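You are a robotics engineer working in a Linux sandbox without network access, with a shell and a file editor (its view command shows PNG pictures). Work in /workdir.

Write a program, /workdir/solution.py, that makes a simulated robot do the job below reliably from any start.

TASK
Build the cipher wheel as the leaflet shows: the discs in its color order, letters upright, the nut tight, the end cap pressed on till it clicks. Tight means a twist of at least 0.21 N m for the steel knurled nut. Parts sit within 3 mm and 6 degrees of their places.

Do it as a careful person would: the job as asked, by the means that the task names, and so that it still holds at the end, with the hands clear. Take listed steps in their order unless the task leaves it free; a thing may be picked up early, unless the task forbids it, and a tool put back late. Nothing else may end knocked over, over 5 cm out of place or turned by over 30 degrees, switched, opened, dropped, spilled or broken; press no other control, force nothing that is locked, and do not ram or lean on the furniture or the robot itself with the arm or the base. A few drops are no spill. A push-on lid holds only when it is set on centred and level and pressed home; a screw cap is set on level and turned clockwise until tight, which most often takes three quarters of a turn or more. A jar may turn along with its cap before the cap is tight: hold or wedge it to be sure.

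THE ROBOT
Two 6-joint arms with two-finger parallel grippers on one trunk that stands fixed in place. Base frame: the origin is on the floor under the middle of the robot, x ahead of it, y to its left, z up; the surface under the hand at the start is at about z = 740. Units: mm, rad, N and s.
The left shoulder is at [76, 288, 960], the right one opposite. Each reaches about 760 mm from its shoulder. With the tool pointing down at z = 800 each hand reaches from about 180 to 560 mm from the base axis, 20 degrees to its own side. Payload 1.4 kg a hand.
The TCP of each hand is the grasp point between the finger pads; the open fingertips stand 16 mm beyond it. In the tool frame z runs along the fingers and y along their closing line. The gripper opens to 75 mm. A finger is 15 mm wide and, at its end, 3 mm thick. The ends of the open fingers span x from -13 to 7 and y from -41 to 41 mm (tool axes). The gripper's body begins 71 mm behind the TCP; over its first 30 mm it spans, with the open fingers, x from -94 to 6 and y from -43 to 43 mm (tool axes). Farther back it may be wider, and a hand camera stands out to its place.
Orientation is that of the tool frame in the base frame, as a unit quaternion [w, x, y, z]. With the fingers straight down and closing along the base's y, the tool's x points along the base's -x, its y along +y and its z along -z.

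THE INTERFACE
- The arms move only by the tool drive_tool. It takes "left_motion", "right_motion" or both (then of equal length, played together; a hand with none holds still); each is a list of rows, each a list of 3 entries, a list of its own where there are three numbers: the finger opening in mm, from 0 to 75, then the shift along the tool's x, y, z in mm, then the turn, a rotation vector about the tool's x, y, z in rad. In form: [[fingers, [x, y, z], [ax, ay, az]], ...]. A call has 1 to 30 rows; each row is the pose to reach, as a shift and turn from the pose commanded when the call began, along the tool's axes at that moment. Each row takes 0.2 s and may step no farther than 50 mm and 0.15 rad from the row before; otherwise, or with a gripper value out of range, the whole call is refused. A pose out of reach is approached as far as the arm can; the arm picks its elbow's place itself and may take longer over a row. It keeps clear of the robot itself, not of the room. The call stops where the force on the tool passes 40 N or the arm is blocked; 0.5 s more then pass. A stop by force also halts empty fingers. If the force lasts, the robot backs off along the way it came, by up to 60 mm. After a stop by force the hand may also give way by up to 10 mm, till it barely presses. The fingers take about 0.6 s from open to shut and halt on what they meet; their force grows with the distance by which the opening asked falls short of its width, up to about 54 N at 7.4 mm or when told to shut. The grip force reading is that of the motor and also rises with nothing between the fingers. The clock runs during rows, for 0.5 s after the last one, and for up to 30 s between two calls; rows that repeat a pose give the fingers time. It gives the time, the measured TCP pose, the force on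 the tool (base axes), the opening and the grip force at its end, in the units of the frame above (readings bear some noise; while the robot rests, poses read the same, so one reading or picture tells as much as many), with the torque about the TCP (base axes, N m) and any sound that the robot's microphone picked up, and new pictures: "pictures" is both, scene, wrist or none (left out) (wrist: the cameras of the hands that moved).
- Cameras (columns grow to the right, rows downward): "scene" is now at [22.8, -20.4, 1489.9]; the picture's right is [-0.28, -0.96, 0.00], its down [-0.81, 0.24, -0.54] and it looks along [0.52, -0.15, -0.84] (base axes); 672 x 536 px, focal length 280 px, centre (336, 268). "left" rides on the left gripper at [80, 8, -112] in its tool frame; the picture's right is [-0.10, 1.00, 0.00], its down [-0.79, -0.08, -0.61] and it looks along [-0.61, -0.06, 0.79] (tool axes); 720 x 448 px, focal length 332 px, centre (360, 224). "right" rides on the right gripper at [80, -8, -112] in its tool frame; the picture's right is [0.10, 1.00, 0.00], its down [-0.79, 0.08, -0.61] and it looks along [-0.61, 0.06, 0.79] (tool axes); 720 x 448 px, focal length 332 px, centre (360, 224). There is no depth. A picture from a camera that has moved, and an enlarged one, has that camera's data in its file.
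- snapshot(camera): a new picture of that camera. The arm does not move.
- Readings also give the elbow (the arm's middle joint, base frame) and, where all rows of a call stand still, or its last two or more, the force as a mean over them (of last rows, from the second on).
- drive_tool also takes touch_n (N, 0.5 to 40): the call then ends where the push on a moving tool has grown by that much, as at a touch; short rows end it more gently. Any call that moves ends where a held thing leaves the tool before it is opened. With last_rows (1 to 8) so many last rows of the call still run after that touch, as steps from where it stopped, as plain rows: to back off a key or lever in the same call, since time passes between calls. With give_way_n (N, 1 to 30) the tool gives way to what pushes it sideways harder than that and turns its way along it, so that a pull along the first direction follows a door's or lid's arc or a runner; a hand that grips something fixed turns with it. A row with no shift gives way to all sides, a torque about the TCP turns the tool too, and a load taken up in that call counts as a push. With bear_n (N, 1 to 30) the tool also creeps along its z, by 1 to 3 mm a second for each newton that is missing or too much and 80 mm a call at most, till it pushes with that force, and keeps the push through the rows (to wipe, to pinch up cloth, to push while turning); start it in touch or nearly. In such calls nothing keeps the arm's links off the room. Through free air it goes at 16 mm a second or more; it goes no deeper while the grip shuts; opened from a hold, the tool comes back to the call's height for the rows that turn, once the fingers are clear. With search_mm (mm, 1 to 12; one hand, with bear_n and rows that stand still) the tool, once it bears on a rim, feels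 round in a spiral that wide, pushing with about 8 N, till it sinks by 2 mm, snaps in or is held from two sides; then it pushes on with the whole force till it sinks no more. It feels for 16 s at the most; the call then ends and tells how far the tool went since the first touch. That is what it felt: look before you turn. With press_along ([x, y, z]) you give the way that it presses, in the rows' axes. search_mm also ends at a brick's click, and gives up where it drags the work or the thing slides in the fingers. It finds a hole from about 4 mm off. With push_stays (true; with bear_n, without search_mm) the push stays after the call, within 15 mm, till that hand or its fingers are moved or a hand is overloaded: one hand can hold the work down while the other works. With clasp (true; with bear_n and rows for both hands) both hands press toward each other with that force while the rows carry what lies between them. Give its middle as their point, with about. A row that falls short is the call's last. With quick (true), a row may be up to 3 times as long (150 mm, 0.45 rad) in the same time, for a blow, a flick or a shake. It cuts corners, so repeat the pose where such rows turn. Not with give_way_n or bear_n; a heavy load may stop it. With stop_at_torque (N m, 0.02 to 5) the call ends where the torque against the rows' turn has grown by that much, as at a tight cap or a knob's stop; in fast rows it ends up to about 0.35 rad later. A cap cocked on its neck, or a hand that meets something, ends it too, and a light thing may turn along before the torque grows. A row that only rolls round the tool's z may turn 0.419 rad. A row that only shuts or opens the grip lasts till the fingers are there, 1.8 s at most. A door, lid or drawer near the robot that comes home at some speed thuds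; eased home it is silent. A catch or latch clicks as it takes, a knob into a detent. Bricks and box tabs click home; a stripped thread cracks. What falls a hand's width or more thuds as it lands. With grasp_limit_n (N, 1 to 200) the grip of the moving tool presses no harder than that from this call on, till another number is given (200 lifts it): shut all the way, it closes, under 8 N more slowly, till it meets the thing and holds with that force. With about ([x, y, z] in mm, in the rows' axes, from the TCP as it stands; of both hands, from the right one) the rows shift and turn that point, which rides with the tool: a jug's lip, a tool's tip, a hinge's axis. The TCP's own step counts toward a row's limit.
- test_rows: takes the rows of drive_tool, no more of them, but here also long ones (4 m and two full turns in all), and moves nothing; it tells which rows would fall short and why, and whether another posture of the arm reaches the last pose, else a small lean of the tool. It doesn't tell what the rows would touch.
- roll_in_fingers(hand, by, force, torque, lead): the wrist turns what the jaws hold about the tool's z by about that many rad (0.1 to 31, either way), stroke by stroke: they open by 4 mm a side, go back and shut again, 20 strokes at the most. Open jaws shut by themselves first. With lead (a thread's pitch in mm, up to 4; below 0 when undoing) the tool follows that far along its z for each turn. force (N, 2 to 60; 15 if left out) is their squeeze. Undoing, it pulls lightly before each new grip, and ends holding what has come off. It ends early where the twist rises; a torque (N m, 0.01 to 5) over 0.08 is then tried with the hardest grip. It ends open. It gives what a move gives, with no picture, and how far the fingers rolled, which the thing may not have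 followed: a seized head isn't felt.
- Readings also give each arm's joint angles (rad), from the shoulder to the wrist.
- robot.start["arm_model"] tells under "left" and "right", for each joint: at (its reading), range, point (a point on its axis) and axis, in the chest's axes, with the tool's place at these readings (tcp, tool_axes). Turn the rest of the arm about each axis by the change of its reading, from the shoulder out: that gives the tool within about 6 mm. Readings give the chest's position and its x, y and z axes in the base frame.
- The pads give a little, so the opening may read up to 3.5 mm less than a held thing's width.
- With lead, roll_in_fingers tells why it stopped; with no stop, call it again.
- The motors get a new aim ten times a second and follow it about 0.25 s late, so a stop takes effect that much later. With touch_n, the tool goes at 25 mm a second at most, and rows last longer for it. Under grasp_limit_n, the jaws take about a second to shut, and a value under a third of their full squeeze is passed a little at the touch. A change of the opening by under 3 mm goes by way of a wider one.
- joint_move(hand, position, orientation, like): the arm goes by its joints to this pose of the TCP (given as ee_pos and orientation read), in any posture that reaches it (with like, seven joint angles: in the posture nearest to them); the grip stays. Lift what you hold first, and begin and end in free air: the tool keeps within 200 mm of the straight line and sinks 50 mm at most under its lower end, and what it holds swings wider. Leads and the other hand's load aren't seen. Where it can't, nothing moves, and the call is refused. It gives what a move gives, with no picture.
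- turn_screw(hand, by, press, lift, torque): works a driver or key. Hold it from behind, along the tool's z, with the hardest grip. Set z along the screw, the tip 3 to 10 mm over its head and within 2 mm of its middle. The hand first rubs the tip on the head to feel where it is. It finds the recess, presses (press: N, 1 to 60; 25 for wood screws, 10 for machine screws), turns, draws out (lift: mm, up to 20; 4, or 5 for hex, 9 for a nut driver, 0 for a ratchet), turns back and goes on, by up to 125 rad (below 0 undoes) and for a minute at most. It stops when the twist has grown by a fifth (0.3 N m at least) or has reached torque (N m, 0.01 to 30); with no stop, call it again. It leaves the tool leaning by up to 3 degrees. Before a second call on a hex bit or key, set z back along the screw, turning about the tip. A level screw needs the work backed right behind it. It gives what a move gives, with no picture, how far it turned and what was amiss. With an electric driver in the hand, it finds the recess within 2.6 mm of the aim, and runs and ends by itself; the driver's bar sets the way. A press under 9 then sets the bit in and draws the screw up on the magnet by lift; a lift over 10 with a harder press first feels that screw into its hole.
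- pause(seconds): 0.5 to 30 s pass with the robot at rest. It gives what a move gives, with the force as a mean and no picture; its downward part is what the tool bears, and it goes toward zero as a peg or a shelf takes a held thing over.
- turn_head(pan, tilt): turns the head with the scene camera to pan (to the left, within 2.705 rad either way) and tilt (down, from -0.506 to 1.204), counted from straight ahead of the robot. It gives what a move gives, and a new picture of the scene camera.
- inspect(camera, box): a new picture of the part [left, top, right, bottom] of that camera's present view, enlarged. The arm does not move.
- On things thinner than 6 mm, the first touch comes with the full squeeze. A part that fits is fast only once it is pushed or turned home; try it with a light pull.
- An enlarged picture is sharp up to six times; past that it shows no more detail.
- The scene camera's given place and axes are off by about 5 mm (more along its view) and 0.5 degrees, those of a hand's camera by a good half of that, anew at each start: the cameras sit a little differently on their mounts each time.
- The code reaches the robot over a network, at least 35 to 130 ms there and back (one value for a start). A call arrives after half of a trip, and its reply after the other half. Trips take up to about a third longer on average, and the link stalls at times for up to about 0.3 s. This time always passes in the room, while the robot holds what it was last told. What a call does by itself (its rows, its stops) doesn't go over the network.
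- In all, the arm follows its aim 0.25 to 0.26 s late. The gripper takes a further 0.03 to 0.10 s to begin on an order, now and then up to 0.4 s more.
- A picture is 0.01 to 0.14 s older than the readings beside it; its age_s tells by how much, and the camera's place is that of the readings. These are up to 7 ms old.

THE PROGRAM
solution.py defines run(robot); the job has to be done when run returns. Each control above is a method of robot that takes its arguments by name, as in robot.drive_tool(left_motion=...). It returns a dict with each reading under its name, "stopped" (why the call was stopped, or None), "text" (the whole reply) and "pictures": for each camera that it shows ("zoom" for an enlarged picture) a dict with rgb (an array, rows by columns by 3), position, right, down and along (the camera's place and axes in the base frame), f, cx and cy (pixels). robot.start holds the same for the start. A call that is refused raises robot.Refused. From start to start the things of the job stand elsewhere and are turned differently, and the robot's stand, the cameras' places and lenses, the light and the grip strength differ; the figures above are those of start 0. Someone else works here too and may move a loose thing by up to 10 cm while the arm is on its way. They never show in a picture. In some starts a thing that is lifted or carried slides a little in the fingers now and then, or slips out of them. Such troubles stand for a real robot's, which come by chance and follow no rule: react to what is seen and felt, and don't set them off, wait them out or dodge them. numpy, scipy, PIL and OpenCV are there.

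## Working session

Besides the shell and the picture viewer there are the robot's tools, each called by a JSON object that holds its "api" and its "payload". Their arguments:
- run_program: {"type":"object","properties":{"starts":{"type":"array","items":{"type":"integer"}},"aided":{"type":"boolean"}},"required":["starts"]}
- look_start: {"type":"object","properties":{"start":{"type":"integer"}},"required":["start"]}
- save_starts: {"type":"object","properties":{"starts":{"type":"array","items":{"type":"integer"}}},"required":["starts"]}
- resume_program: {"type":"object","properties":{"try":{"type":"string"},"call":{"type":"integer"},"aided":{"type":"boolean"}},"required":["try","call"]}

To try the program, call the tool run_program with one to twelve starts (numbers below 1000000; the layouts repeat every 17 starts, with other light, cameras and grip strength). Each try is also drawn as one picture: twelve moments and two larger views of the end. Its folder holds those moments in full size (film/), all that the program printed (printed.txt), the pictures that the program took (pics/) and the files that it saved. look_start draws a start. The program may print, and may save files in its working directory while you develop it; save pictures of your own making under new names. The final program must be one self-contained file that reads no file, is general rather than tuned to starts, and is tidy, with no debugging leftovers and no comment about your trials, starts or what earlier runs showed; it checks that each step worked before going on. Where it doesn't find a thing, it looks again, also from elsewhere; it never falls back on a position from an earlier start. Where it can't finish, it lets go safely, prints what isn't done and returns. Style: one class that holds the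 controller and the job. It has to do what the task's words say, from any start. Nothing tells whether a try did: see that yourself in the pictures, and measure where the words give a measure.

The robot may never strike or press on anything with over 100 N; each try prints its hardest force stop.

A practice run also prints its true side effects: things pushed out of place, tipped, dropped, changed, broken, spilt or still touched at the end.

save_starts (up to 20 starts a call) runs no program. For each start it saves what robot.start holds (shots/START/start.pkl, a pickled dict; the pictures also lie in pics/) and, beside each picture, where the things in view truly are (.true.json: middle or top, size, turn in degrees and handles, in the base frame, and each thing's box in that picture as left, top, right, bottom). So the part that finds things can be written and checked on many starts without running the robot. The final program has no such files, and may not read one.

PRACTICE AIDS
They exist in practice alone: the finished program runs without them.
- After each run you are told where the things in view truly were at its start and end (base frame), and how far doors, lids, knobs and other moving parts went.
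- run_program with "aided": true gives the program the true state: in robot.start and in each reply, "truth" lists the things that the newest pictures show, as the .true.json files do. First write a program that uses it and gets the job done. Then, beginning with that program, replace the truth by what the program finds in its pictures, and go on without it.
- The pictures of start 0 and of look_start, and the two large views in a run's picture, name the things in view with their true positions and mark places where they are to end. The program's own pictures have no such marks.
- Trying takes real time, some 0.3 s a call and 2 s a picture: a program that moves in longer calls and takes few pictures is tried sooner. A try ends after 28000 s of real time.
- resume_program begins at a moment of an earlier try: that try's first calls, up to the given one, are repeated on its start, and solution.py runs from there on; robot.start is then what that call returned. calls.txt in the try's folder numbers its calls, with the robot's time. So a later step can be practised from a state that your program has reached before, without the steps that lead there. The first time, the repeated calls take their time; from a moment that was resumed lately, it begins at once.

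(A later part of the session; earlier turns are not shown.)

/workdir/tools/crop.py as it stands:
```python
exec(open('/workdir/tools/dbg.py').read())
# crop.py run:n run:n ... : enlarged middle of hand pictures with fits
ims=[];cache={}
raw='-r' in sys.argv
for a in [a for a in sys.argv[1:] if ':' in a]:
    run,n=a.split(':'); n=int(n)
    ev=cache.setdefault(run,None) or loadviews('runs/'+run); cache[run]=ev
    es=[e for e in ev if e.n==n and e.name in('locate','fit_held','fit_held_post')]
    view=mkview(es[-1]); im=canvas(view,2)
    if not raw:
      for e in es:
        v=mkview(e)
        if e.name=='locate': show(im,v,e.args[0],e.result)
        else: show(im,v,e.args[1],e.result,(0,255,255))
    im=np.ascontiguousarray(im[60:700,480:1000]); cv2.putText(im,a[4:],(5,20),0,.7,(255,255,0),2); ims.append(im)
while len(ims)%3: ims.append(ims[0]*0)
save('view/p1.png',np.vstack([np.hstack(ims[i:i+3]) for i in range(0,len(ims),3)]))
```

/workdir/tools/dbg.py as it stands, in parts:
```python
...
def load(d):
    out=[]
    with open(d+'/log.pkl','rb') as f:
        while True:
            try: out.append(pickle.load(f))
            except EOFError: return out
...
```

```bash
cd /workdir && cat > /tmp/t7.py <<'EOF'
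exec(open('/workdir/tools/dbg.py').read())
L=load('runs/024_start67')
for n,name,r,kw in L:
    if n in (161,162,163,164):
        print(n,r['left_ee_pos'],r['left_joint angles'],[l for l in r['text'].split('\n') if not l.startswith(('t:','left_','right_','chest','head pan','truth'))][:4],kw.get('about'),np.array(kw['left_motion'][-1][1]),np.array(kw['left_motion'][-1][2]))
        print([(t['name'][:8],t['centre'],t['yaw'],t['tilt']) for t in r.get('truth',[]) if any(k in t['name'] for k in('bridge','brass post','foot'))])
print([j['range'] for j in L[0][2]['arm_model']['left']['joints']] if 'joints' in L[0][2]['arm_model']['left'] else L[0][2]['arm_model']['left'])
EOF
python3 /tmp/t7.py | cut -c1-700; grep " lean \[.*shift" runs/024_start67/log.txt runs/024_start57/log.txt; python3 tools/crop.py 024_start57:132 024_start57:135 024_start57:124 024_start67:160 024_start67:163
```

```text
161 [457.0, 6.4, 878.8] [0.632, 0.759, 0.0, 1.18, 0.85, 1.56, 0.009] ["left joints allow a turn about the tool's z of: [2.094, -2.094]"] None [10.65  3.95 30.79] [-0.01  0.   -0.01]
[('green ir', [459.0, 3.0, 810.0], -99.0, 0), ('brass po', [457.0, -36.0, 802.0], -178.0, 6), ('brass po', [465.0, 43.0, 800.0], 160.0, 0), ('maple br', [458.0, 3.0, 854.0], 97.0, 6)]
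162 [457.9, 6.5, 875.3] [0.634, 0.871, 0.0, 0.986, 1.019, 1.567, 0.009] ["left joints allow a turn about the tool's z of: [2.094, -2.094]"] None [-0.21  0.39  1.99] [-0.    0.09  0.  ]
[('green ir', [459.0, 3.0, 810.0], -99.0, 0), ('brass po', [457.0, -36.0, 802.0], -178.0, 6), ('brass po', [465.0, 43.0, 800.0], 160.0, 0), ('maple br', [458.0, 3.0, 854.0], 97.0, 6)]
163 [477.0, 12.1, 877.0] [0.63, 1.002, 0.0, 0.73, 1.318, 1.902, 1.339] ["left joints allow a turn about the tool's z of: [0.349, -0.698]"] [-0.0, 0.0, 10.0] [0. 0. 0.] [-0.35  0.   -1.3 ]
[('green ir', [458.0, 3.0, 810.0], -99.0, 0), ('brass po', [461.0, -36.0, 801.0], -176.0, 11), ('brass po', [462.0, 43.0, 801.0], 160.0, 4), ('maple br', [458.0, 3.0, 854.0], 107.0, 7)]
164 [477.4, 10.8, 877.3] [0.632, 0.99, 0.0, 0.752, 1.297, 1.897, 1.342] ["left joints allow a turn about the tool's z of: [0.349, -0.698]"] None [0. 0. 0.] [0. 0. 0.]
[('green ir', [458.0, 3.0, 810.0], -99.0, 0), ('brass po', [462.0, -35.0, 801.0], -175.0, 12), ('brass po', [460.0, 43.0, 801.0], 160.0, 5), ('maple br', [458.0, 3.0, 854.0], 112.0, 6)]
{'at': [0.51121, 0.22183, 0.0, 1.64829, 1.26781, 1.57324, 0.50964], 'range': [[-2.58309, 3.01942], [-1.53589, 2.05949], [0.0, 0.0], [0.03491, 3.05433], [-1.53589, 1.53589], [0.03491, 3.10669], [-2.05949, 2.05949]], 'point': [[60.0, 300.0, -40.9], [77.4, 290.2, 0.0], [77.4, 290.2, 0.0], [128.1, 261.8, 257.5], [347.7, 138.6, 242.6], [382.4, 119.1, 168.7], [348.1, 138.5, 133.3]], 'axis': [[0.0, 0.0, -1.0], [0.4893, 0.8721, 0.0], [0.0, 0.0, 0.0], [0.4893, 0.8721, 0.0], [0.4893, 0.8721, 0.0], [0.8721, -0.4893, 0.0036], [-0.0043, -0.0003, 1.0]], 'slides': [False, False, False, False, False, False, False], 'tcp': [304.7, 138.6, 2.1], 'tool_axes': [[-1.0, 0.0016, -0.0043], [0.0016, 1.0, 0.0003], [0.
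runs/024_start67/log.txt:  8  25.8     lean [ 0.8 -0.7  1.8] shift [ 3.5 -2.8 -0.9]
runs/024_start67/log.txt: 10  36.7     lean [-0.6  0.8  1.1] shift [ 7.1 -1.6 -0. ]
runs/024_start57/log.txt:  7  26.3     lean [ 1.5 -3.1 -1.4] shift [  8.  -13.7   5.3]
runs/024_start57/log.txt:  9  37.5     lean [-0.   0.5 -2.9] shift [ 7.1 -9.1 -0.5]
```

View /workdir/view/p1.png

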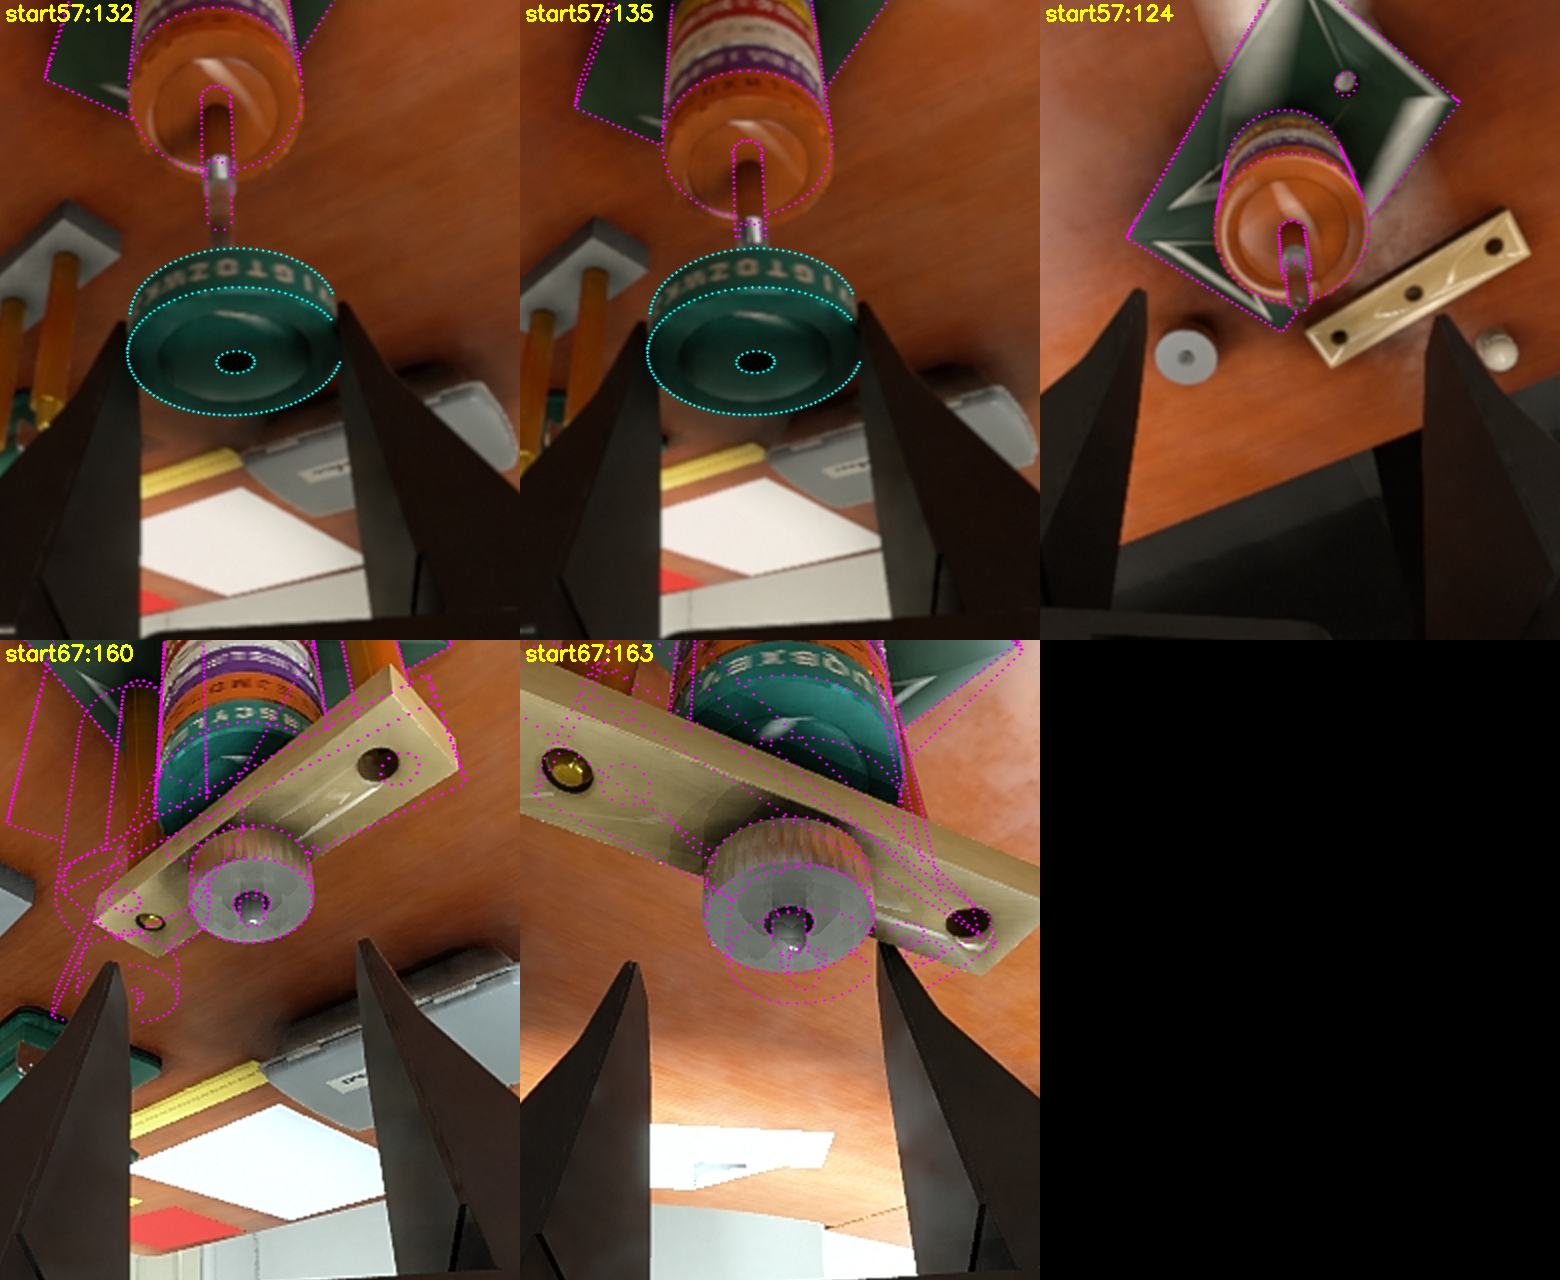

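```bash
cd /workdir && cat > /tmp/t7.py <<'EOF'
exec(open('/workdir/tools/dbg.py').read())
L=load('runs/024_start67')
for n,name,r,kw in L:
    if 143<=n<=160 and r.get('truth'):
        print(n,r['left_ee_pos'],[(t['name'][:8],t['centre'],t['yaw'],t['tilt']) for t in r.get('truth',[]) if any(k in t['name'] for k in('bridge','brass post','knurled'))])
for n,name,r,kw in L:
    if n in (158,159): print(n,np.array([x[1] for x in kw['left_motion']]),r['left_force'])
EOF
python3 /tmp/t7.py | cut -c1-300
```

```text
143 [434.1, 8.2, 918.7] [('brass po', [452.0, -36.0, 800.0], 174.0, 0), ('brass po', [465.0, 43.0, 800.0], -180.0, 0), ('maple br', [435.0, 11.0, 905.0], 81.0, 1), ('steel kn', [345.0, 113.0, 747.0], 0.0, 0)]
144 [458.6, -1.8, 907.9] [('brass po', [452.0, -36.0, 800.0], 174.0, 0), ('brass po', [465.0, 43.0, 800.0], -180.0, 0), ('maple br', [459.0, 1.0, 894.0], 81.0, 1), ('steel kn', [345.0, 113.0, 747.0], 0.0, 0)]
145 [457.3, 1.1, 906.7] [('brass po', [452.0, -36.0, 800.0], 174.0, 0), ('brass po', [465.0, 43.0, 800.0], -180.0, 0), ('maple br', [458.0, 3.0, 892.0], 81.0, 0), ('steel kn', [345.0, 113.0, 747.0], 0.0, 0)]
146 [457.2, 1.1, 862.6] [('brass po', [452.0, -36.0, 800.0], 174.0, 0), ('brass po', [465.0, 43.0, 800.0], -180.0, 0), ('maple br', [459.0, 4.0, 849.0], 81.0, 1), ('steel kn', [345.0, 113.0, 747.0], 0.0, 0)]
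147 [458.0, 1.4, 863.2] [('brass po', [452.0, -36.0, 800.0], 174.0, 0), ('brass po', [465.0, 43.0, 800.0], -180.0, 0), ('maple br', [458.0, 4.0, 848.0], 81.0, 0), ('steel kn', [345.0, 113.0, 747.0], 0.0, 0)]
148 [457.3, 1.8, 911.1] [('brass po', [452.0, -36.0, 800.0], 174.0, 0), ('brass po', [465.0, 43.0, 800.0], -180.0, 0), ('maple br', [458.0, 4.0, 848.0], 81.0, 0), ('steel kn', [345.0, 113.0, 747.0], 0.0, 0)]
149 [359.1, 100.5, 871.9] [('brass po', [452.0, -36.0, 800.0], 174.0, 0), ('brass po', [465.0, 43.0, 800.0], -180.0, 0), ('maple br', [458.0, 4.0, 848.0], 81.0, 0), ('steel kn', [345.0, 113.0, 747.0], 0.0, 0)]
150 [341.8, 116.0, 806.1] [('brass po', [452.0, -36.0, 800.0], 174.0, 0), ('brass po', [465.0, 43.0, 800.0], -180.0, 0), ('maple br', [458.0, 4.0, 848.0], 81.0, 0), ('steel kn', [345.0, 113.0, 747.0], 0.0, 0)]
151 [340.4, 116.7, 780.3] [('brass po', [452.0, -36.0, 800.0], 174.0, 0), ('brass po', [465.0, 43.0, 800.0], -180.0, 0), ('maple br', [458.0, 4.0, 848.0], 81.0, 0), ('steel kn', [345.0, 113.0, 747.0], 0.0, 0)]
152 [340.9, 118.1, 757.5] [('brass po', [452.0, -36.0, 800.0], 174.0, 0), ('brass po', [465.0, 43.0, 800.0], -180.0, 0), ('maple br', [458.0, 4.0, 848.0], 81.0, 0), ('steel kn', [345.0, 113.0, 747.0], 0.0, 0)]
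153 [340.0, 116.4, 760.4] [('brass po', [452.0, -36.0, 800.0], 174.0, 0), ('brass po', [465.0, 43.0, 800.0], -180.0, 0), ('maple br', [458.0, 4.0, 848.0], 81.0, 0), ('steel kn', [345.0, 115.0, 748.0], 0.0, 1)]
154 [339.8, 116.2, 787.8] [('brass po', [452.0, -36.0, 800.0], 174.0, 0), ('brass po', [465.0, 43.0, 800.0], -180.0, 0), ('maple br', [458.0, 4.0, 848.0], 81.0, 0), ('steel kn', [345.0, 114.0, 775.0], 0.0, 1)]
155 [454.3, 7.4, 919.8] [('brass po', [452.0, -36.0, 800.0], 174.0, 0), ('brass po', [465.0, 43.0, 800.0], -180.0, 0), ('maple br', [458.0, 4.0, 848.0], 81.0, 0), ('steel kn', [458.0, 5.0, 907.0], -6.0, 0)]
156 [452.3, 6.5, 907.7] [('brass po', [452.0, -36.0, 800.0], 174.0, 0), ('brass po', [465.0, 43.0, 800.0], -180.0, 0), ('maple br', [458.0, 4.0, 848.0], 81.0, 0), ('steel kn', [456.0, 4.0, 894.0], -6.0, 1)]
157 [454.3, 5.1, 880.8] [('brass po', [457.0, -36.0, 802.0], -177.0, 6), ('brass po', [465.0, 43.0, 800.0], 160.0, 0), ('maple br', [458.0, 3.0, 854.0], 97.0, 6), ('steel kn', [459.0, 3.0, 867.0], -6.0, 0)]
158 [452.9, 4.3, 880.7] [('brass po', [457.0, -36.0, 802.0], -178.0, 6), ('brass po', [465.0, 43.0, 800.0], 160.0, 0), ('maple br', [458.0, 3.0, 854.0], 97.0, 6), ('steel kn', [459.0, 3.0, 867.0], -6.0, 0)]
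159 [452.1, 4.9, 918.4] [('brass po', [457.0, -36.0, 802.0], -178.0, 6), ('brass po', [465.0, 43.0, 800.0], 160.0, 0), ('maple br', [458.0, 3.0, 854.0], 97.0, 6), ('steel kn', [459.0, 3.0, 867.0], -6.0, 0)]
160 [454.6, 4.2, 909.7] [('brass po', [457.0, -36.0, 802.0], -178.0, 6), ('brass po', [465.0, 43.0, 800.0], 160.0, 0), ('maple br', [458.0, 3.0, 854.0], 97.0, 6), ('steel kn', [459.0, 3.0, 867.0], -6.0, 0)]
158 [[0. 0. 0.]] [0.6, -0.5, -0.1]
159 [[ -3.62   0.08  -9.89]
 [-10.85   0.23 -29.66]
 [-13.75   0.29 -37.56]
 [-13.75   0.29 -37.56]] [-0.8, -0.6, 0.1]
```

```bash
cd /workdir && ls && wc -l src/*.py && cat src/a_head.py && cat tools/sec.sh tools/crop.py tools/ed.py
```

```text
__pycache__
dev
mk.sh
pics
runs
shots
solution.py
src
src_v0
src_v1
src_v2
src_v3
src_v4
src_v5
start0
tools
view
   78 src/a_head.py
  329 src/b_vision.py
  216 src/c_find.py
  163 src/d_plan.py
  927 src/e_job.py
  129 src/z_dev.py
 1842 total
"""Builds the cipher wheel with two arms: discs, posts, bridge, nut and end cap on the foot.

The head camera finds the parts. A hand camera then measures each part before it is grasped, and
again, together with the foot, before it is set on. Lengths are in mm, angles in rad. A tool pose
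is the vector (x, y, z, yaw, tilt, side); a part's origin is the middle of its underside.
"""
import math
from collections import namedtuple
from functools import partial
from itertools import product
from types import SimpleNamespace

import cv2
import numpy as np
from scipy import ndimage
from scipy.spatial import ConvexHull, cKDTree
from scipy.spatial.transform import Rotation

DEGREE = math.pi / 180
UP = np.array([0.0, 0.0, 1.0])
TABLE = 740.0
SIDE = {"left": 1, "right": -1}

# The leaflet's order of the discs, from the foot up.
DISC_ORDER = ("blue", "yellow", "red", "white", "purple", "orange", "teal")

# Hue, hue tolerance, saturation range and brightness range of the surfaces.
COLOURS = {
    "blue": (216, 18, 0.40, 1.0, 0.10, 1.0),
    "yellow": (50, 11, 0.40, 1.0, 0.25, 1.0),
    "red": (3, 8, 0.42, 1.0, 0.20, 1.0),
    "white": (0, 180, 0.0, 0.25, 0.35, 1.0),
    "purple": (272, 25, 0.28, 1.0, 0.12, 1.0),
    "orange": (27, 8, 0.68, 1.0, 0.20, 1.0),
    "teal": (177, 16, 0.40, 1.0, 0.20, 1.0),
    "steel": (0, 180, 0.0, 0.27, 0.10, 1.0),
    "maple": (47, 14, 0.15, 0.56, 0.30, 1.0),
    "green": (128, 48, 0.12, 0.60, 0.06, 0.60),
    "brass": (36, 20, 0.70, 1.0, 0.10, 1.0),
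    "grey": (0, 180, 0.0, 0.32, 0.12, 0.75),
}

# An upright cylinder (size: radius) or box (size: half length, half width), centred at x on the
# part's long axis. Holes in its top are (x, radius); bevel rounds its (lower, upper) rim.
Solid = namedtuple("Solid", "low high size colour x holes bevel", defaults=(0.0, (), (0.0, 0.0)))

PLATE_TOP, AXLE_TOP, DISC_HEIGHT, TENON, POST_SPAN, HOLDER_SPAN = 16.6, 140.5, 12.0, 9.6, 40.0, 24.0
PLATE = Solid(0, PLATE_TOP, (60, 40), "green", holes=((-POST_SPAN, 4), (POST_SPAN, 4)))
HOLDER = Solid(0, 16, (45, 17), "grey", holes=((-HOLDER_SPAN, 4), (HOLDER_SPAN, 4)))
DISC = Solid(0, DISC_HEIGHT, (24,), None, holes=((0, 4.3),), bevel=(1.0, 1.0))
BRIDGE = Solid(0, 10, (52, 12), "maple", holes=((-POST_SPAN, 4.3), (0, 4.3), (POST_SPAN, 4.3)))
NUT = Solid(3.4, 14, (14.4,), "steel", holes=((0, 4.4),))
CAP = Solid(0, 20, (7.7,), "white", bevel=(0.0, 6.8))
POST = (Solid(TENON, 95.6, (6.8,), "brass"), Solid(0, TENON, (3.9,), None, bevel=(3.0, 0.0)),
        Solid(95.6, 106.3, (3.9,), None, bevel=(0.0, 3.0)))

# Heights above the foot's underside.
POST_SEAT, BRIDGE_SEAT, NUT_SEAT, THREAD_TOP, CAP_SEAT = 7.0, 103.4, 113.4, 120.5, 131.0
# The axle would meet the palm if a disc were carried lower; from here it slides down.
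DISC_RELEASE = 66.0
# A part arrives this far above where it goes in.
HOVER = 18.0
# A part that leans more than this is grasped across its slope.
ASLANT = 0.2
NUT_LEAD = 1.25
# In N m: the twist that counts as tight, and what the wrist's friction adds to its reading.
NUT_TWIST, WRIST_FRICTION = 0.21, 0.07

# Points of the tool: the middle of the pads near their ends, the ends' corners, and corners of the open hand.
PAD = np.array([-2.0, 0.0, 10.0])
FINGERTIPS = np.array([[6.0, 0.0, 16.0], [-8.0, 0.0, 16.0]])
HAND = np.array([(x, sign * y, z) for sign in (-1, 1) for x, y, z in (
    (7, 42, 16), (-13, 42, 16), (7, 50, -14), (-28, 50, -14), (7, 62, -28), (-60, 64, -28), (-94, 64, -66),
    (112, 32, -98), (112, 32, -140))], float)
# The hand camera's place, and the angle between the fingers and its line of sight to their ends.
CAMERA, CAMERA_SLANT = np.array([80.0, 0.0, -112.0]), 32 * DEGREE
# The front and the top of the robot's stand.
STAND_FRONT, STAND_TOP = 166.0, 856.0
#!/bin/bash
# sec.sh run from-pattern to-pattern
awk -v a="$2" -v b="$3" '$0~a{on=1} on&&$0~b{exit} on' /workdir/runs/$1/log.txt | grep -v search_table | sed -e 's/  */ /g' | cut -c1-${4:-170}
exec(open('/workdir/tools/dbg.py').read())
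# crop.py run:n run:n ... : enlarged middle of hand pictures with fits
ims=[];cache={}
raw='-r' in sys.argv
for a in [a for a in sys.argv[1:] if ':' in a]:
    run,n=a.split(':'); n=int(n)
    ev=cache.setdefault(run,None) or loadviews('runs/'+run); cache[run]=ev
    es=[e for e in ev if e.n==n and e.name in('locate','fit_held','fit_held_post')]
    view=mkview(es[-1]); im=canvas(view,2)
    if not raw:
      for e in es:
        v=mkview(e)
        if e.name=='locate': show(im,v,e.args[0],e.result)
        else: show(im,v,e.args[1],e.result,(0,255,255))
    im=np.ascontiguousarray(im[60:700,480:1000]); cv2.putText(im,a[4:],(5,20),0,.7,(255,255,0),2); ims.append(im)
while len(ims)%3: ims.append(ims[0]*0)
save('view/p1.png',np.vstack([np.hstack(ims[i:i+3]) for i in range(0,len(ims),3)]))
A,B,C,D,E,Z=['/workdir/src/'+f for f in ('a_head.py','b_vision.py','c_find.py','d_plan.py','e_job.py','z_dev.py')]
def sub(f,a,b):
    s=open(f).read(); assert s.count(a)==1,(f,s.count(a),a); open(f,'w').write(s.replace(a,b))
def between(f,a,b,new):
    s=open(f).read(); i=s.index(a); j=s.index(b,i+1); open(f,'w').write(s[:i]+new+s[j:])
```

```bash
cd /workdir && cat src/b_vision.py
```

```text
# ---------------------------------------------------------------- geometry

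def turned(vector):
    return Rotation.from_rotvec(vector).as_matrix()


def unit(vectors):
    return vectors / np.maximum(np.linalg.norm(vectors, axis=-1, keepdims=True), 1e-9)


def wrapped(angle, period=2 * math.pi):
    return (angle + period / 2) % period - period / 2


def grid(*axes):
    return np.stack(np.meshgrid(*axes, indexing="ij"), -1).reshape(-1, len(axes)).astype(float)


def spread(half, step):
    return np.arange(-(half // step), half // step + 1) * float(step)


def frame(origin, yaw=0.0, axes=None):
    return SimpleNamespace(origin=np.array(origin, float), axes=turned(yaw * UP) if axes is None else axes)


def to_world(place, points):
    return place.origin + np.asarray(points, float) @ place.axes.T


def to_local(place, points):
    return (np.asarray(points, float) - place.origin) @ place.axes


def placed_in(place, inner):
    """The place of something that is given in another place's axes."""
    return frame(to_world(place, inner.origin), axes=place.axes @ inner.axes)


def seen_from(place, other):
    return frame(to_local(place, other.origin), axes=place.axes.T @ other.axes)


def yaw_of(place):
    return math.atan2(-place.axes[0, 1], place.axes[1, 1])


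def lean_of(place):
    return math.acos(min(place.axes[2, 2], 1.0))


def moved(solids, height, x=0.0):
    return [s._replace(low=s.low + height, high=s.high + height, x=s.x + x) for s in solids]


def box_distance(*excess):
    """Signed distance from a box, given how far the points lie outside it along each axis."""
    outside = np.sqrt(sum(np.maximum(e, 0) ** 2 for e in excess))
    return outside + np.minimum(np.maximum.reduce(excess), 0)


def solid_distance(solid, points):
    x, y, z = points[..., 0] - solid.x, points[..., 1], points[..., 2]
    height = np.maximum(solid.low - z, z - solid.high)
    if len(solid.size) == 2:
        return box_distance(abs(x) - solid.size[0], abs(y) - solid.size[1], height)
    bevel = np.where(z > (solid.low + solid.high) / 2, solid.bevel[1], solid.bevel[0])
    return box_distance(np.hypot(x, y) - solid.size[0] + bevel, height + bevel) - bevel


def circle(x, z, radius, angles=np.linspace(0, 2 * math.pi, 49)):
    return np.stack(np.broadcast_arrays(x + radius * np.cos(angles), radius * np.sin(angles), z), -1)


def outline(solid, z):
    if len(solid.size) == 1:
        return [circle(solid.x, z, solid.size[0])]
    a, b = solid.size
    corners = np.array([[a, b, z], [-a, b, z], [-a, -b, z], [a, -b, z], [a, b, z]]) + [solid.x, 0, 0]
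    return [corners[i:i + 2] for i in range(4)]


def along(lines, spacing):
    """Evenly spaced points on the lines, and the lines' directions there."""
    points, tangents = [], []
    for line in lines:
        run = np.r_[0, np.cumsum(np.linalg.norm(np.diff(line, axis=0), axis=1))]
        count = max(2, round(run[-1] / spacing))
        at = (np.arange(count) + 0.5) * run[-1] / count
        before, after = (np.stack([np.interp(at + d, run, c) for c in line.T], -1) for d in (-0.2, 0.2))
        points.append((before + after) / 2)
        tangents.append(unit(after - before))
    return np.vstack(points), np.vstack(tangents)


def edge_lines(solid, eye):
    """The lines on which a solid shows edges to the eye; with no eye, those of its top face."""
    holes = [circle(solid.x + x, solid.high, radius) for x, radius in solid.holes]
    if eye is None:
        return outline(solid, solid.high - solid.bevel[1]) + holes
    if len(solid.size) == 2:
        top, bottom = outline(solid, solid.high), outline(solid, solid.low)
        return top + bottom + holes + [np.array([a[0], b[0]]) for a, b in zip(top, bottom)]
    radius, (lower, upper) = solid.size[0], solid.bevel
    towards, distance = math.atan2(eye[1], eye[0] - solid.x), math.hypot(eye[1], eye[0] - solid.x)
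    half = math.acos(min(radius / max(distance, 1e-3), 0.99))
    near, far = towards + np.linspace(-half, half, 25), towards + np.linspace(half, 2 * math.pi - half, 25)
    lines = [circle(solid.x, np.array([solid.low + lower, solid.high - upper]), radius, a) for a in near[[0, -1]]]
    for angles, z, bevel in ((near, solid.low + lower, lower), (far, solid.high - upper, upper)):
        slope = np.arctan2(radius - distance * np.cos(angles - towards), eye[2] - z)
        lines.append(circle(solid.x, z + bevel * np.sin(slope), radius - bevel + bevel * np.cos(slope), angles))
    if upper < radius / 2:
        lines.append(circle(solid.x, solid.high - upper, radius, near))
    return lines + holes


def unhidden(points, eye, solids):
    rays = np.float32(points[:, None] + unit(eye - points)[:, None] * np.r_[1:12:1.5, 12:150:4][:, None])
    return np.all([solid_distance(solid, rays).min(1) > -0.25 for solid in solids], axis=0)


def face_points(solid):
    """Points of a solid that show its colour."""
    if len(solid.size) == 2:
        return grid(np.linspace(-0.85, 0.85, 6) * solid.size[0] + solid.x,
                    np.array([-0.6, 0.6]) * solid.size[1], [solid.high])
    if solid.holes:
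        return circle(solid.x, solid.high, 0.62 * solid.size[0], np.arange(10) * math.pi / 5)
    return grid([solid.x], [0], np.linspace(0.7 * solid.low + 0.3 * solid.high, solid.high - 3, 6))


def surface_points(solids, spacing=7.0):
    points = []
    for solid in solids:
        ring = along(outline(solid, 0), min(spacing, solid.size[0]))[0]
        points += [ring + z * UP for z in np.arange(solid.high, solid.low, -spacing)]
        points.append((ring + [solid.x, 0, 0])[::2] / 2 + solid.high * UP)
    return np.vstack(points)


# ---------------------------------------------------------------- pictures

def make_view(picture):
    """A picture with its camera, its colours and the direction of its edges.

    clear marks the pixels that can be used; screens lists (solids, place) of things that may hide others.
    """
    left, _, right = np.linalg.svd(np.array([picture["right"], picture["down"], picture["along"]], float).T)
    rgb = np.asarray(picture["rgb"], np.float32) / 255
    lab = cv2.GaussianBlur(cv2.cvtColor(rgb, cv2.COLOR_RGB2Lab), (0, 0), 0.7)
    gx, gy = cv2.Sobel(lab, cv2.CV_32F, 1, 0) / 8, cv2.Sobel(lab, cv2.CV_32F, 0, 1) / 8
    xx, yy, xy = (gx * gx).sum(2), (gy * gy).sum(2), (gx * gy).sum(2)
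    contrast = np.sqrt(xx + yy) + 1e-3
    grain = np.dstack([xx - yy, 2 * xy]) / (contrast * (contrast + 2.5))[..., None]
    return SimpleNamespace(
        origin=np.array(picture["position"], float), axes=left @ right, focal=picture["f"],
        centre=np.array([picture["cx"], picture["cy"]]) - 0.5, rgb=rgb, lab=lab, contrast=contrast,
        hsv=cv2.cvtColor(cv2.GaussianBlur(rgb, (0, 0), 1.0), cv2.COLOR_RGB2HSV), grain=grain,
        clear=np.pad(np.ones(np.subtract(contrast.shape, 4), np.uint8), 2), screens=[])


def project(view, points, shifts=None):
    """The pixels of the points; with shifts, one row of them for each shift."""
    local = to_local(view, points)
    if shifts is not None:
        local = (shifts @ view.axes).astype(np.float32)[:, None] + local.astype(np.float32)
    return view.centre.astype(local.dtype) + local[..., :2] * (view.focal / np.maximum(local[..., 2:], 1.0))


def on_level(view, pixels, z):
    rays = np.c_[(np.asarray(pixels, float) - view.centre) / view.focal, np.ones(len(pixels))] @ view.axes.T
    return view.origin + rays * (z - view.origin[2]) / np.minimum(rays[:, 2:], -0.05)


def pixels_at(image, pixels):
    """The image's values at the nearest pixels, and zero outside it."""
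    shape, count = pixels.shape[:-1], pixels.size // 2
    rows = np.resize(pixels.astype(np.float32, copy=False), (count // 1024 + 1, 1024, 2))
    values = cv2.remap(image, rows, None, cv2.INTER_NEAREST)
    return values.reshape(-1, *image.shape[2:])[:count].reshape(shape + image.shape[2:])


def paint_hull(image, view, points, value, margin=0):
    hull = cv2.convexHull(np.clip(project(view, points), -5000, 5000).astype(np.int32))
    cv2.fillConvexPoly(image, hull, value)
    if margin:
        cv2.polylines(image, [hull], True, value, 2 * margin)


def colour_match(hsv, colour):
    """How well the pixels fit the colour, from 0 to 1. Glare pales a colour and turns warm hues toward yellow."""
    hue, tolerance, least, most, darkest, brightest = COLOURS[colour]
    hues, saturations, values = np.moveaxis(hsv, -1, 0)
    glare = np.clip((values - 0.94) / 0.04, 0, 1)
    hues, paled = hues - glare * np.interp(hues, [10, 40, 62, 70], [0, 10, 10, 0]), 1 - 0.6 * glare
    excess = np.maximum.reduce([
        (abs(wrapped(hues - hue, 360)) - tolerance) / 5,
        (least * paled - saturations) / 0.1, (saturations - most * (1 if least else paled)) / 0.1,
        (darkest - values) / 0.05, (values - brightest) / 0.1])
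    return np.clip(1 - excess, 0, 1)


def edge_match(view, grain, points, tangents, shifts=np.zeros((1, 3))):
    """For each shift, how well the points lie on edges that run along their tangents, from -1 to 1."""
    pixels = project(view, points, shifts)
    du, dv = np.moveaxis(project(view, points + tangents, shifts) - pixels, -1, 0)
    found = pixels_at(grain, pixels)
    return ((found[..., 0] * (dv * dv - du * du) - found[..., 1] * 2 * du * dv) / (du * du + dv * dv + 1e-9)).mean(1)


def past_stand(eyes, points):
    """How far in front of the robot's stand the lines of sight pass."""
    share = np.clip((STAND_TOP - points[..., 2]) / np.maximum(eyes[..., 2] - points[..., 2], 1), 0, 1)
    return points[..., 0] + share * (eyes[..., 0] - points[..., 0]) - STAND_FRONT


def in_sight(view, points):
    seen = (pixels_at(view.clear, project(view, points)) > 0) & (past_stand(view.origin, points) > 3)
    for solids, place in view.screens:
        seen &= unhidden(to_local(place, points), to_local(place, view.origin), solids)
    return seen


def visible_edges(view, solids, place, pixel_spacing):
    """Points and tangents of the edges in view, and the share of them that lies in the clear picture."""
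    eye = to_local(place, view.origin)
    spacing = pixel_spacing * np.linalg.norm(eye - solids[0].high * UP) / view.focal
    points, tangents = along([line for solid in solids for line in edge_lines(solid, eye)], spacing)
    facing = unhidden(points, eye, solids)
    keep = facing & in_sight(view, to_world(place, points))
    return points[keep], tangents[keep], keep.sum() / max(facing.sum(), 1)


def shown_colour(view, solid, place):
    """How well the solid shows its colour; below zero for a disc that plainly shows another disc's."""
    points = to_world(place, face_points(solid))
    hsv = pixels_at(view.hsv, project(view, points[in_sight(view, points)]))
    if not len(hsv):
        return 0.0
    rivals = DISC_ORDER if solid.size == DISC.size else [solid.colour]
    scores = {colour: colour_match(hsv, colour).mean() for colour in rivals}
    return max(3 * scores[solid.colour] - 2 * max(scores.values()), -0.5)


def scan(view, solids, origins, yaws, count, apart, axes=np.eye(3), blur=2.0, top_only=False, least_colour=0.0):
    """The places, among all origins and yaws, at which the solids match the picture best."""
    grain = cv2.GaussianBlur(view.grain, (0, 0), blur) * view.clear[..., None]
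    shade = (colour_match(view.hsv, solids[0].colour) * view.clear).astype(np.float32)
    scores = np.zeros((len(yaws), len(origins)))
    for score, yaw in zip(scores, yaws):
        place = frame(origins.mean(0), axes=axes @ turned(yaw * UP))
        if top_only:
            points, tangents = along(edge_lines(solids[0], None), sum(solids[0].size) / 6)
        else:
            points, tangents, _ = visible_edges(view, solids, place, 4)
            keep = slice(None, None, len(points) // 160 + 1)
            points, tangents = points[keep], tangents[keep]
        if not len(points):
            continue
        colour = pixels_at(shade, project(view, face_points(solids[0]) @ place.axes.T, origins)).mean(1)
        likely = colour >= least_colour
        if likely.any():
            score[likely] = 0.3 * colour[likely] + edge_match(
                view, grain, points @ place.axes.T, tangents @ place.axes.T, origins[likely])
    places, best = [], scores.max(0)
    while len(places) < count and best.max() > 0:
        k = best.argmax()
        places.append(frame(origins[k], axes=axes @ turned(yaws[scores[:, k].argmax()] * UP)))
        best[np.linalg.norm(origins - origins[k], axis=1) < apart] = 0
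    return places


def nearest_edges(view, pixels, normals, width):
    """The offset along each normal to the likeliest edge, and how far that edge can be trusted."""
    steps = np.arange(-math.ceil(2.5 * width) - 2, math.ceil(2.5 * width) + 2.1, 0.5)
    at = (pixels[:, None] + normals[:, None] * steps[:, None]).astype(np.float32)
    values = cv2.remap(view.lab, at[..., 0], at[..., 1], cv2.INTER_LINEAR, borderMode=cv2.BORDER_REPLICATE)
    slope, steps = np.linalg.norm(values[:, 4:] - values[:, :-4], axis=2), steps[2:-2]
    before, here, after = slope[:, :-2], slope[:, 1:-1], slope[:, 2:]
    trust = here ** 2 / (here ** 2 + 36) * (here >= before) * (here > after) * pixels_at(view.clear, at[:, 3:-3])
    best = np.argmax(trust * here ** 0.3 * np.exp(-(steps[1:-1] / (2 * width)) ** 2), axis=1)
    before, here, after, trust = (a[np.arange(len(best)), best] for a in (before, here, after, trust))
    return steps[1:-1][best] + 0.25 * (before - after) / np.minimum(before - 2 * here + after, -1e-6), trust


def fit_edges(view, edges, guess, doubt, start, widths, pivot=None, doubt_axes=np.eye(3)):
    """Moves a model from start until its edges lie on the picture's.

    doubt holds how far the guess may be off: three shifts, and three turns about the pivot, along
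    doubt_axes. The result carries its share of matched edges as quality.
    """
    doubt = np.array(doubt, float)
    pivot = np.zeros(3) if pivot is None else to_local(guess, pivot)
    place = frame(start.origin, axes=start.axes)
    place.quality = 0.0
    for width in widths if len(edges[0]) >= 8 else ():
        points, tangents, centre = to_world(place, edges[0]), edges[1] @ place.axes.T, to_world(place, pivot)
        pixels, depth = project(view, points), to_local(view, points)[:, 2:]
        normals = unit(project(view, points + 0.1 * tangents) - pixels)[:, ::-1] * [1, -1]
        offsets, trust = nearest_edges(view, pixels, normals, width)
        pull = np.c_[normals * view.focal, -(normals * (pixels - view.centre)).sum(1)] / depth @ view.axes.T
        jacobian = np.c_[pull @ doubt_axes, np.cross(points - centre, pull) @ doubt_axes] * doubt
        so_far = np.r_[(centre - to_world(guess, pivot)) @ doubt_axes,
                       Rotation.from_matrix(place.axes @ guess.axes.T).as_rotvec() @ doubt_axes] / doubt
        step = np.zeros(6)
        for scale in (1.5, 1, 0.7, 0.5, 0.5, 0.5):
            weights = trust / (1 + ((offsets - jacobian @ step) / (scale * width)) ** 2) ** 2 / width ** 2
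            information = jacobian.T @ (jacobian * weights[:, None]) + np.eye(6)
            step = np.linalg.solve(information, jacobian.T @ (weights * offsets) - so_far)
        place.axes = turned(doubt_axes @ (step * doubt)[3:]) @ place.axes
        place.origin = centre + doubt_axes @ (step * doubt)[:3] - place.axes @ pivot
        place.quality = float(np.mean(trust * (abs(offsets - jacobian @ step) < 1)))
    return place


def fit_solids(view, solids, guess, doubt, start, **options):
    """Fits the solids coarsely, then finely. The result carries one figure for edges and colours as match."""
    place = start
    for widths in ((3, 2, 1.4), (1.4, 1, 1)):
        points, tangents, share = visible_edges(view, solids, place, 3)
        place = fit_edges(view, (points, tangents), guess, doubt, place, widths, **options)
    place.match = 0.0
    if place.quality:
        edges = edge_match(view, view.grain, to_world(place, points), tangents @ place.axes.T)[0]
        colours = np.mean([shown_colour(view, solid, place) for solid in solids if solid.colour])
        place.match = edges * (0.4 + 0.6 * colours) * min(1, 0.3 + 1.2 * share)
    return place
```

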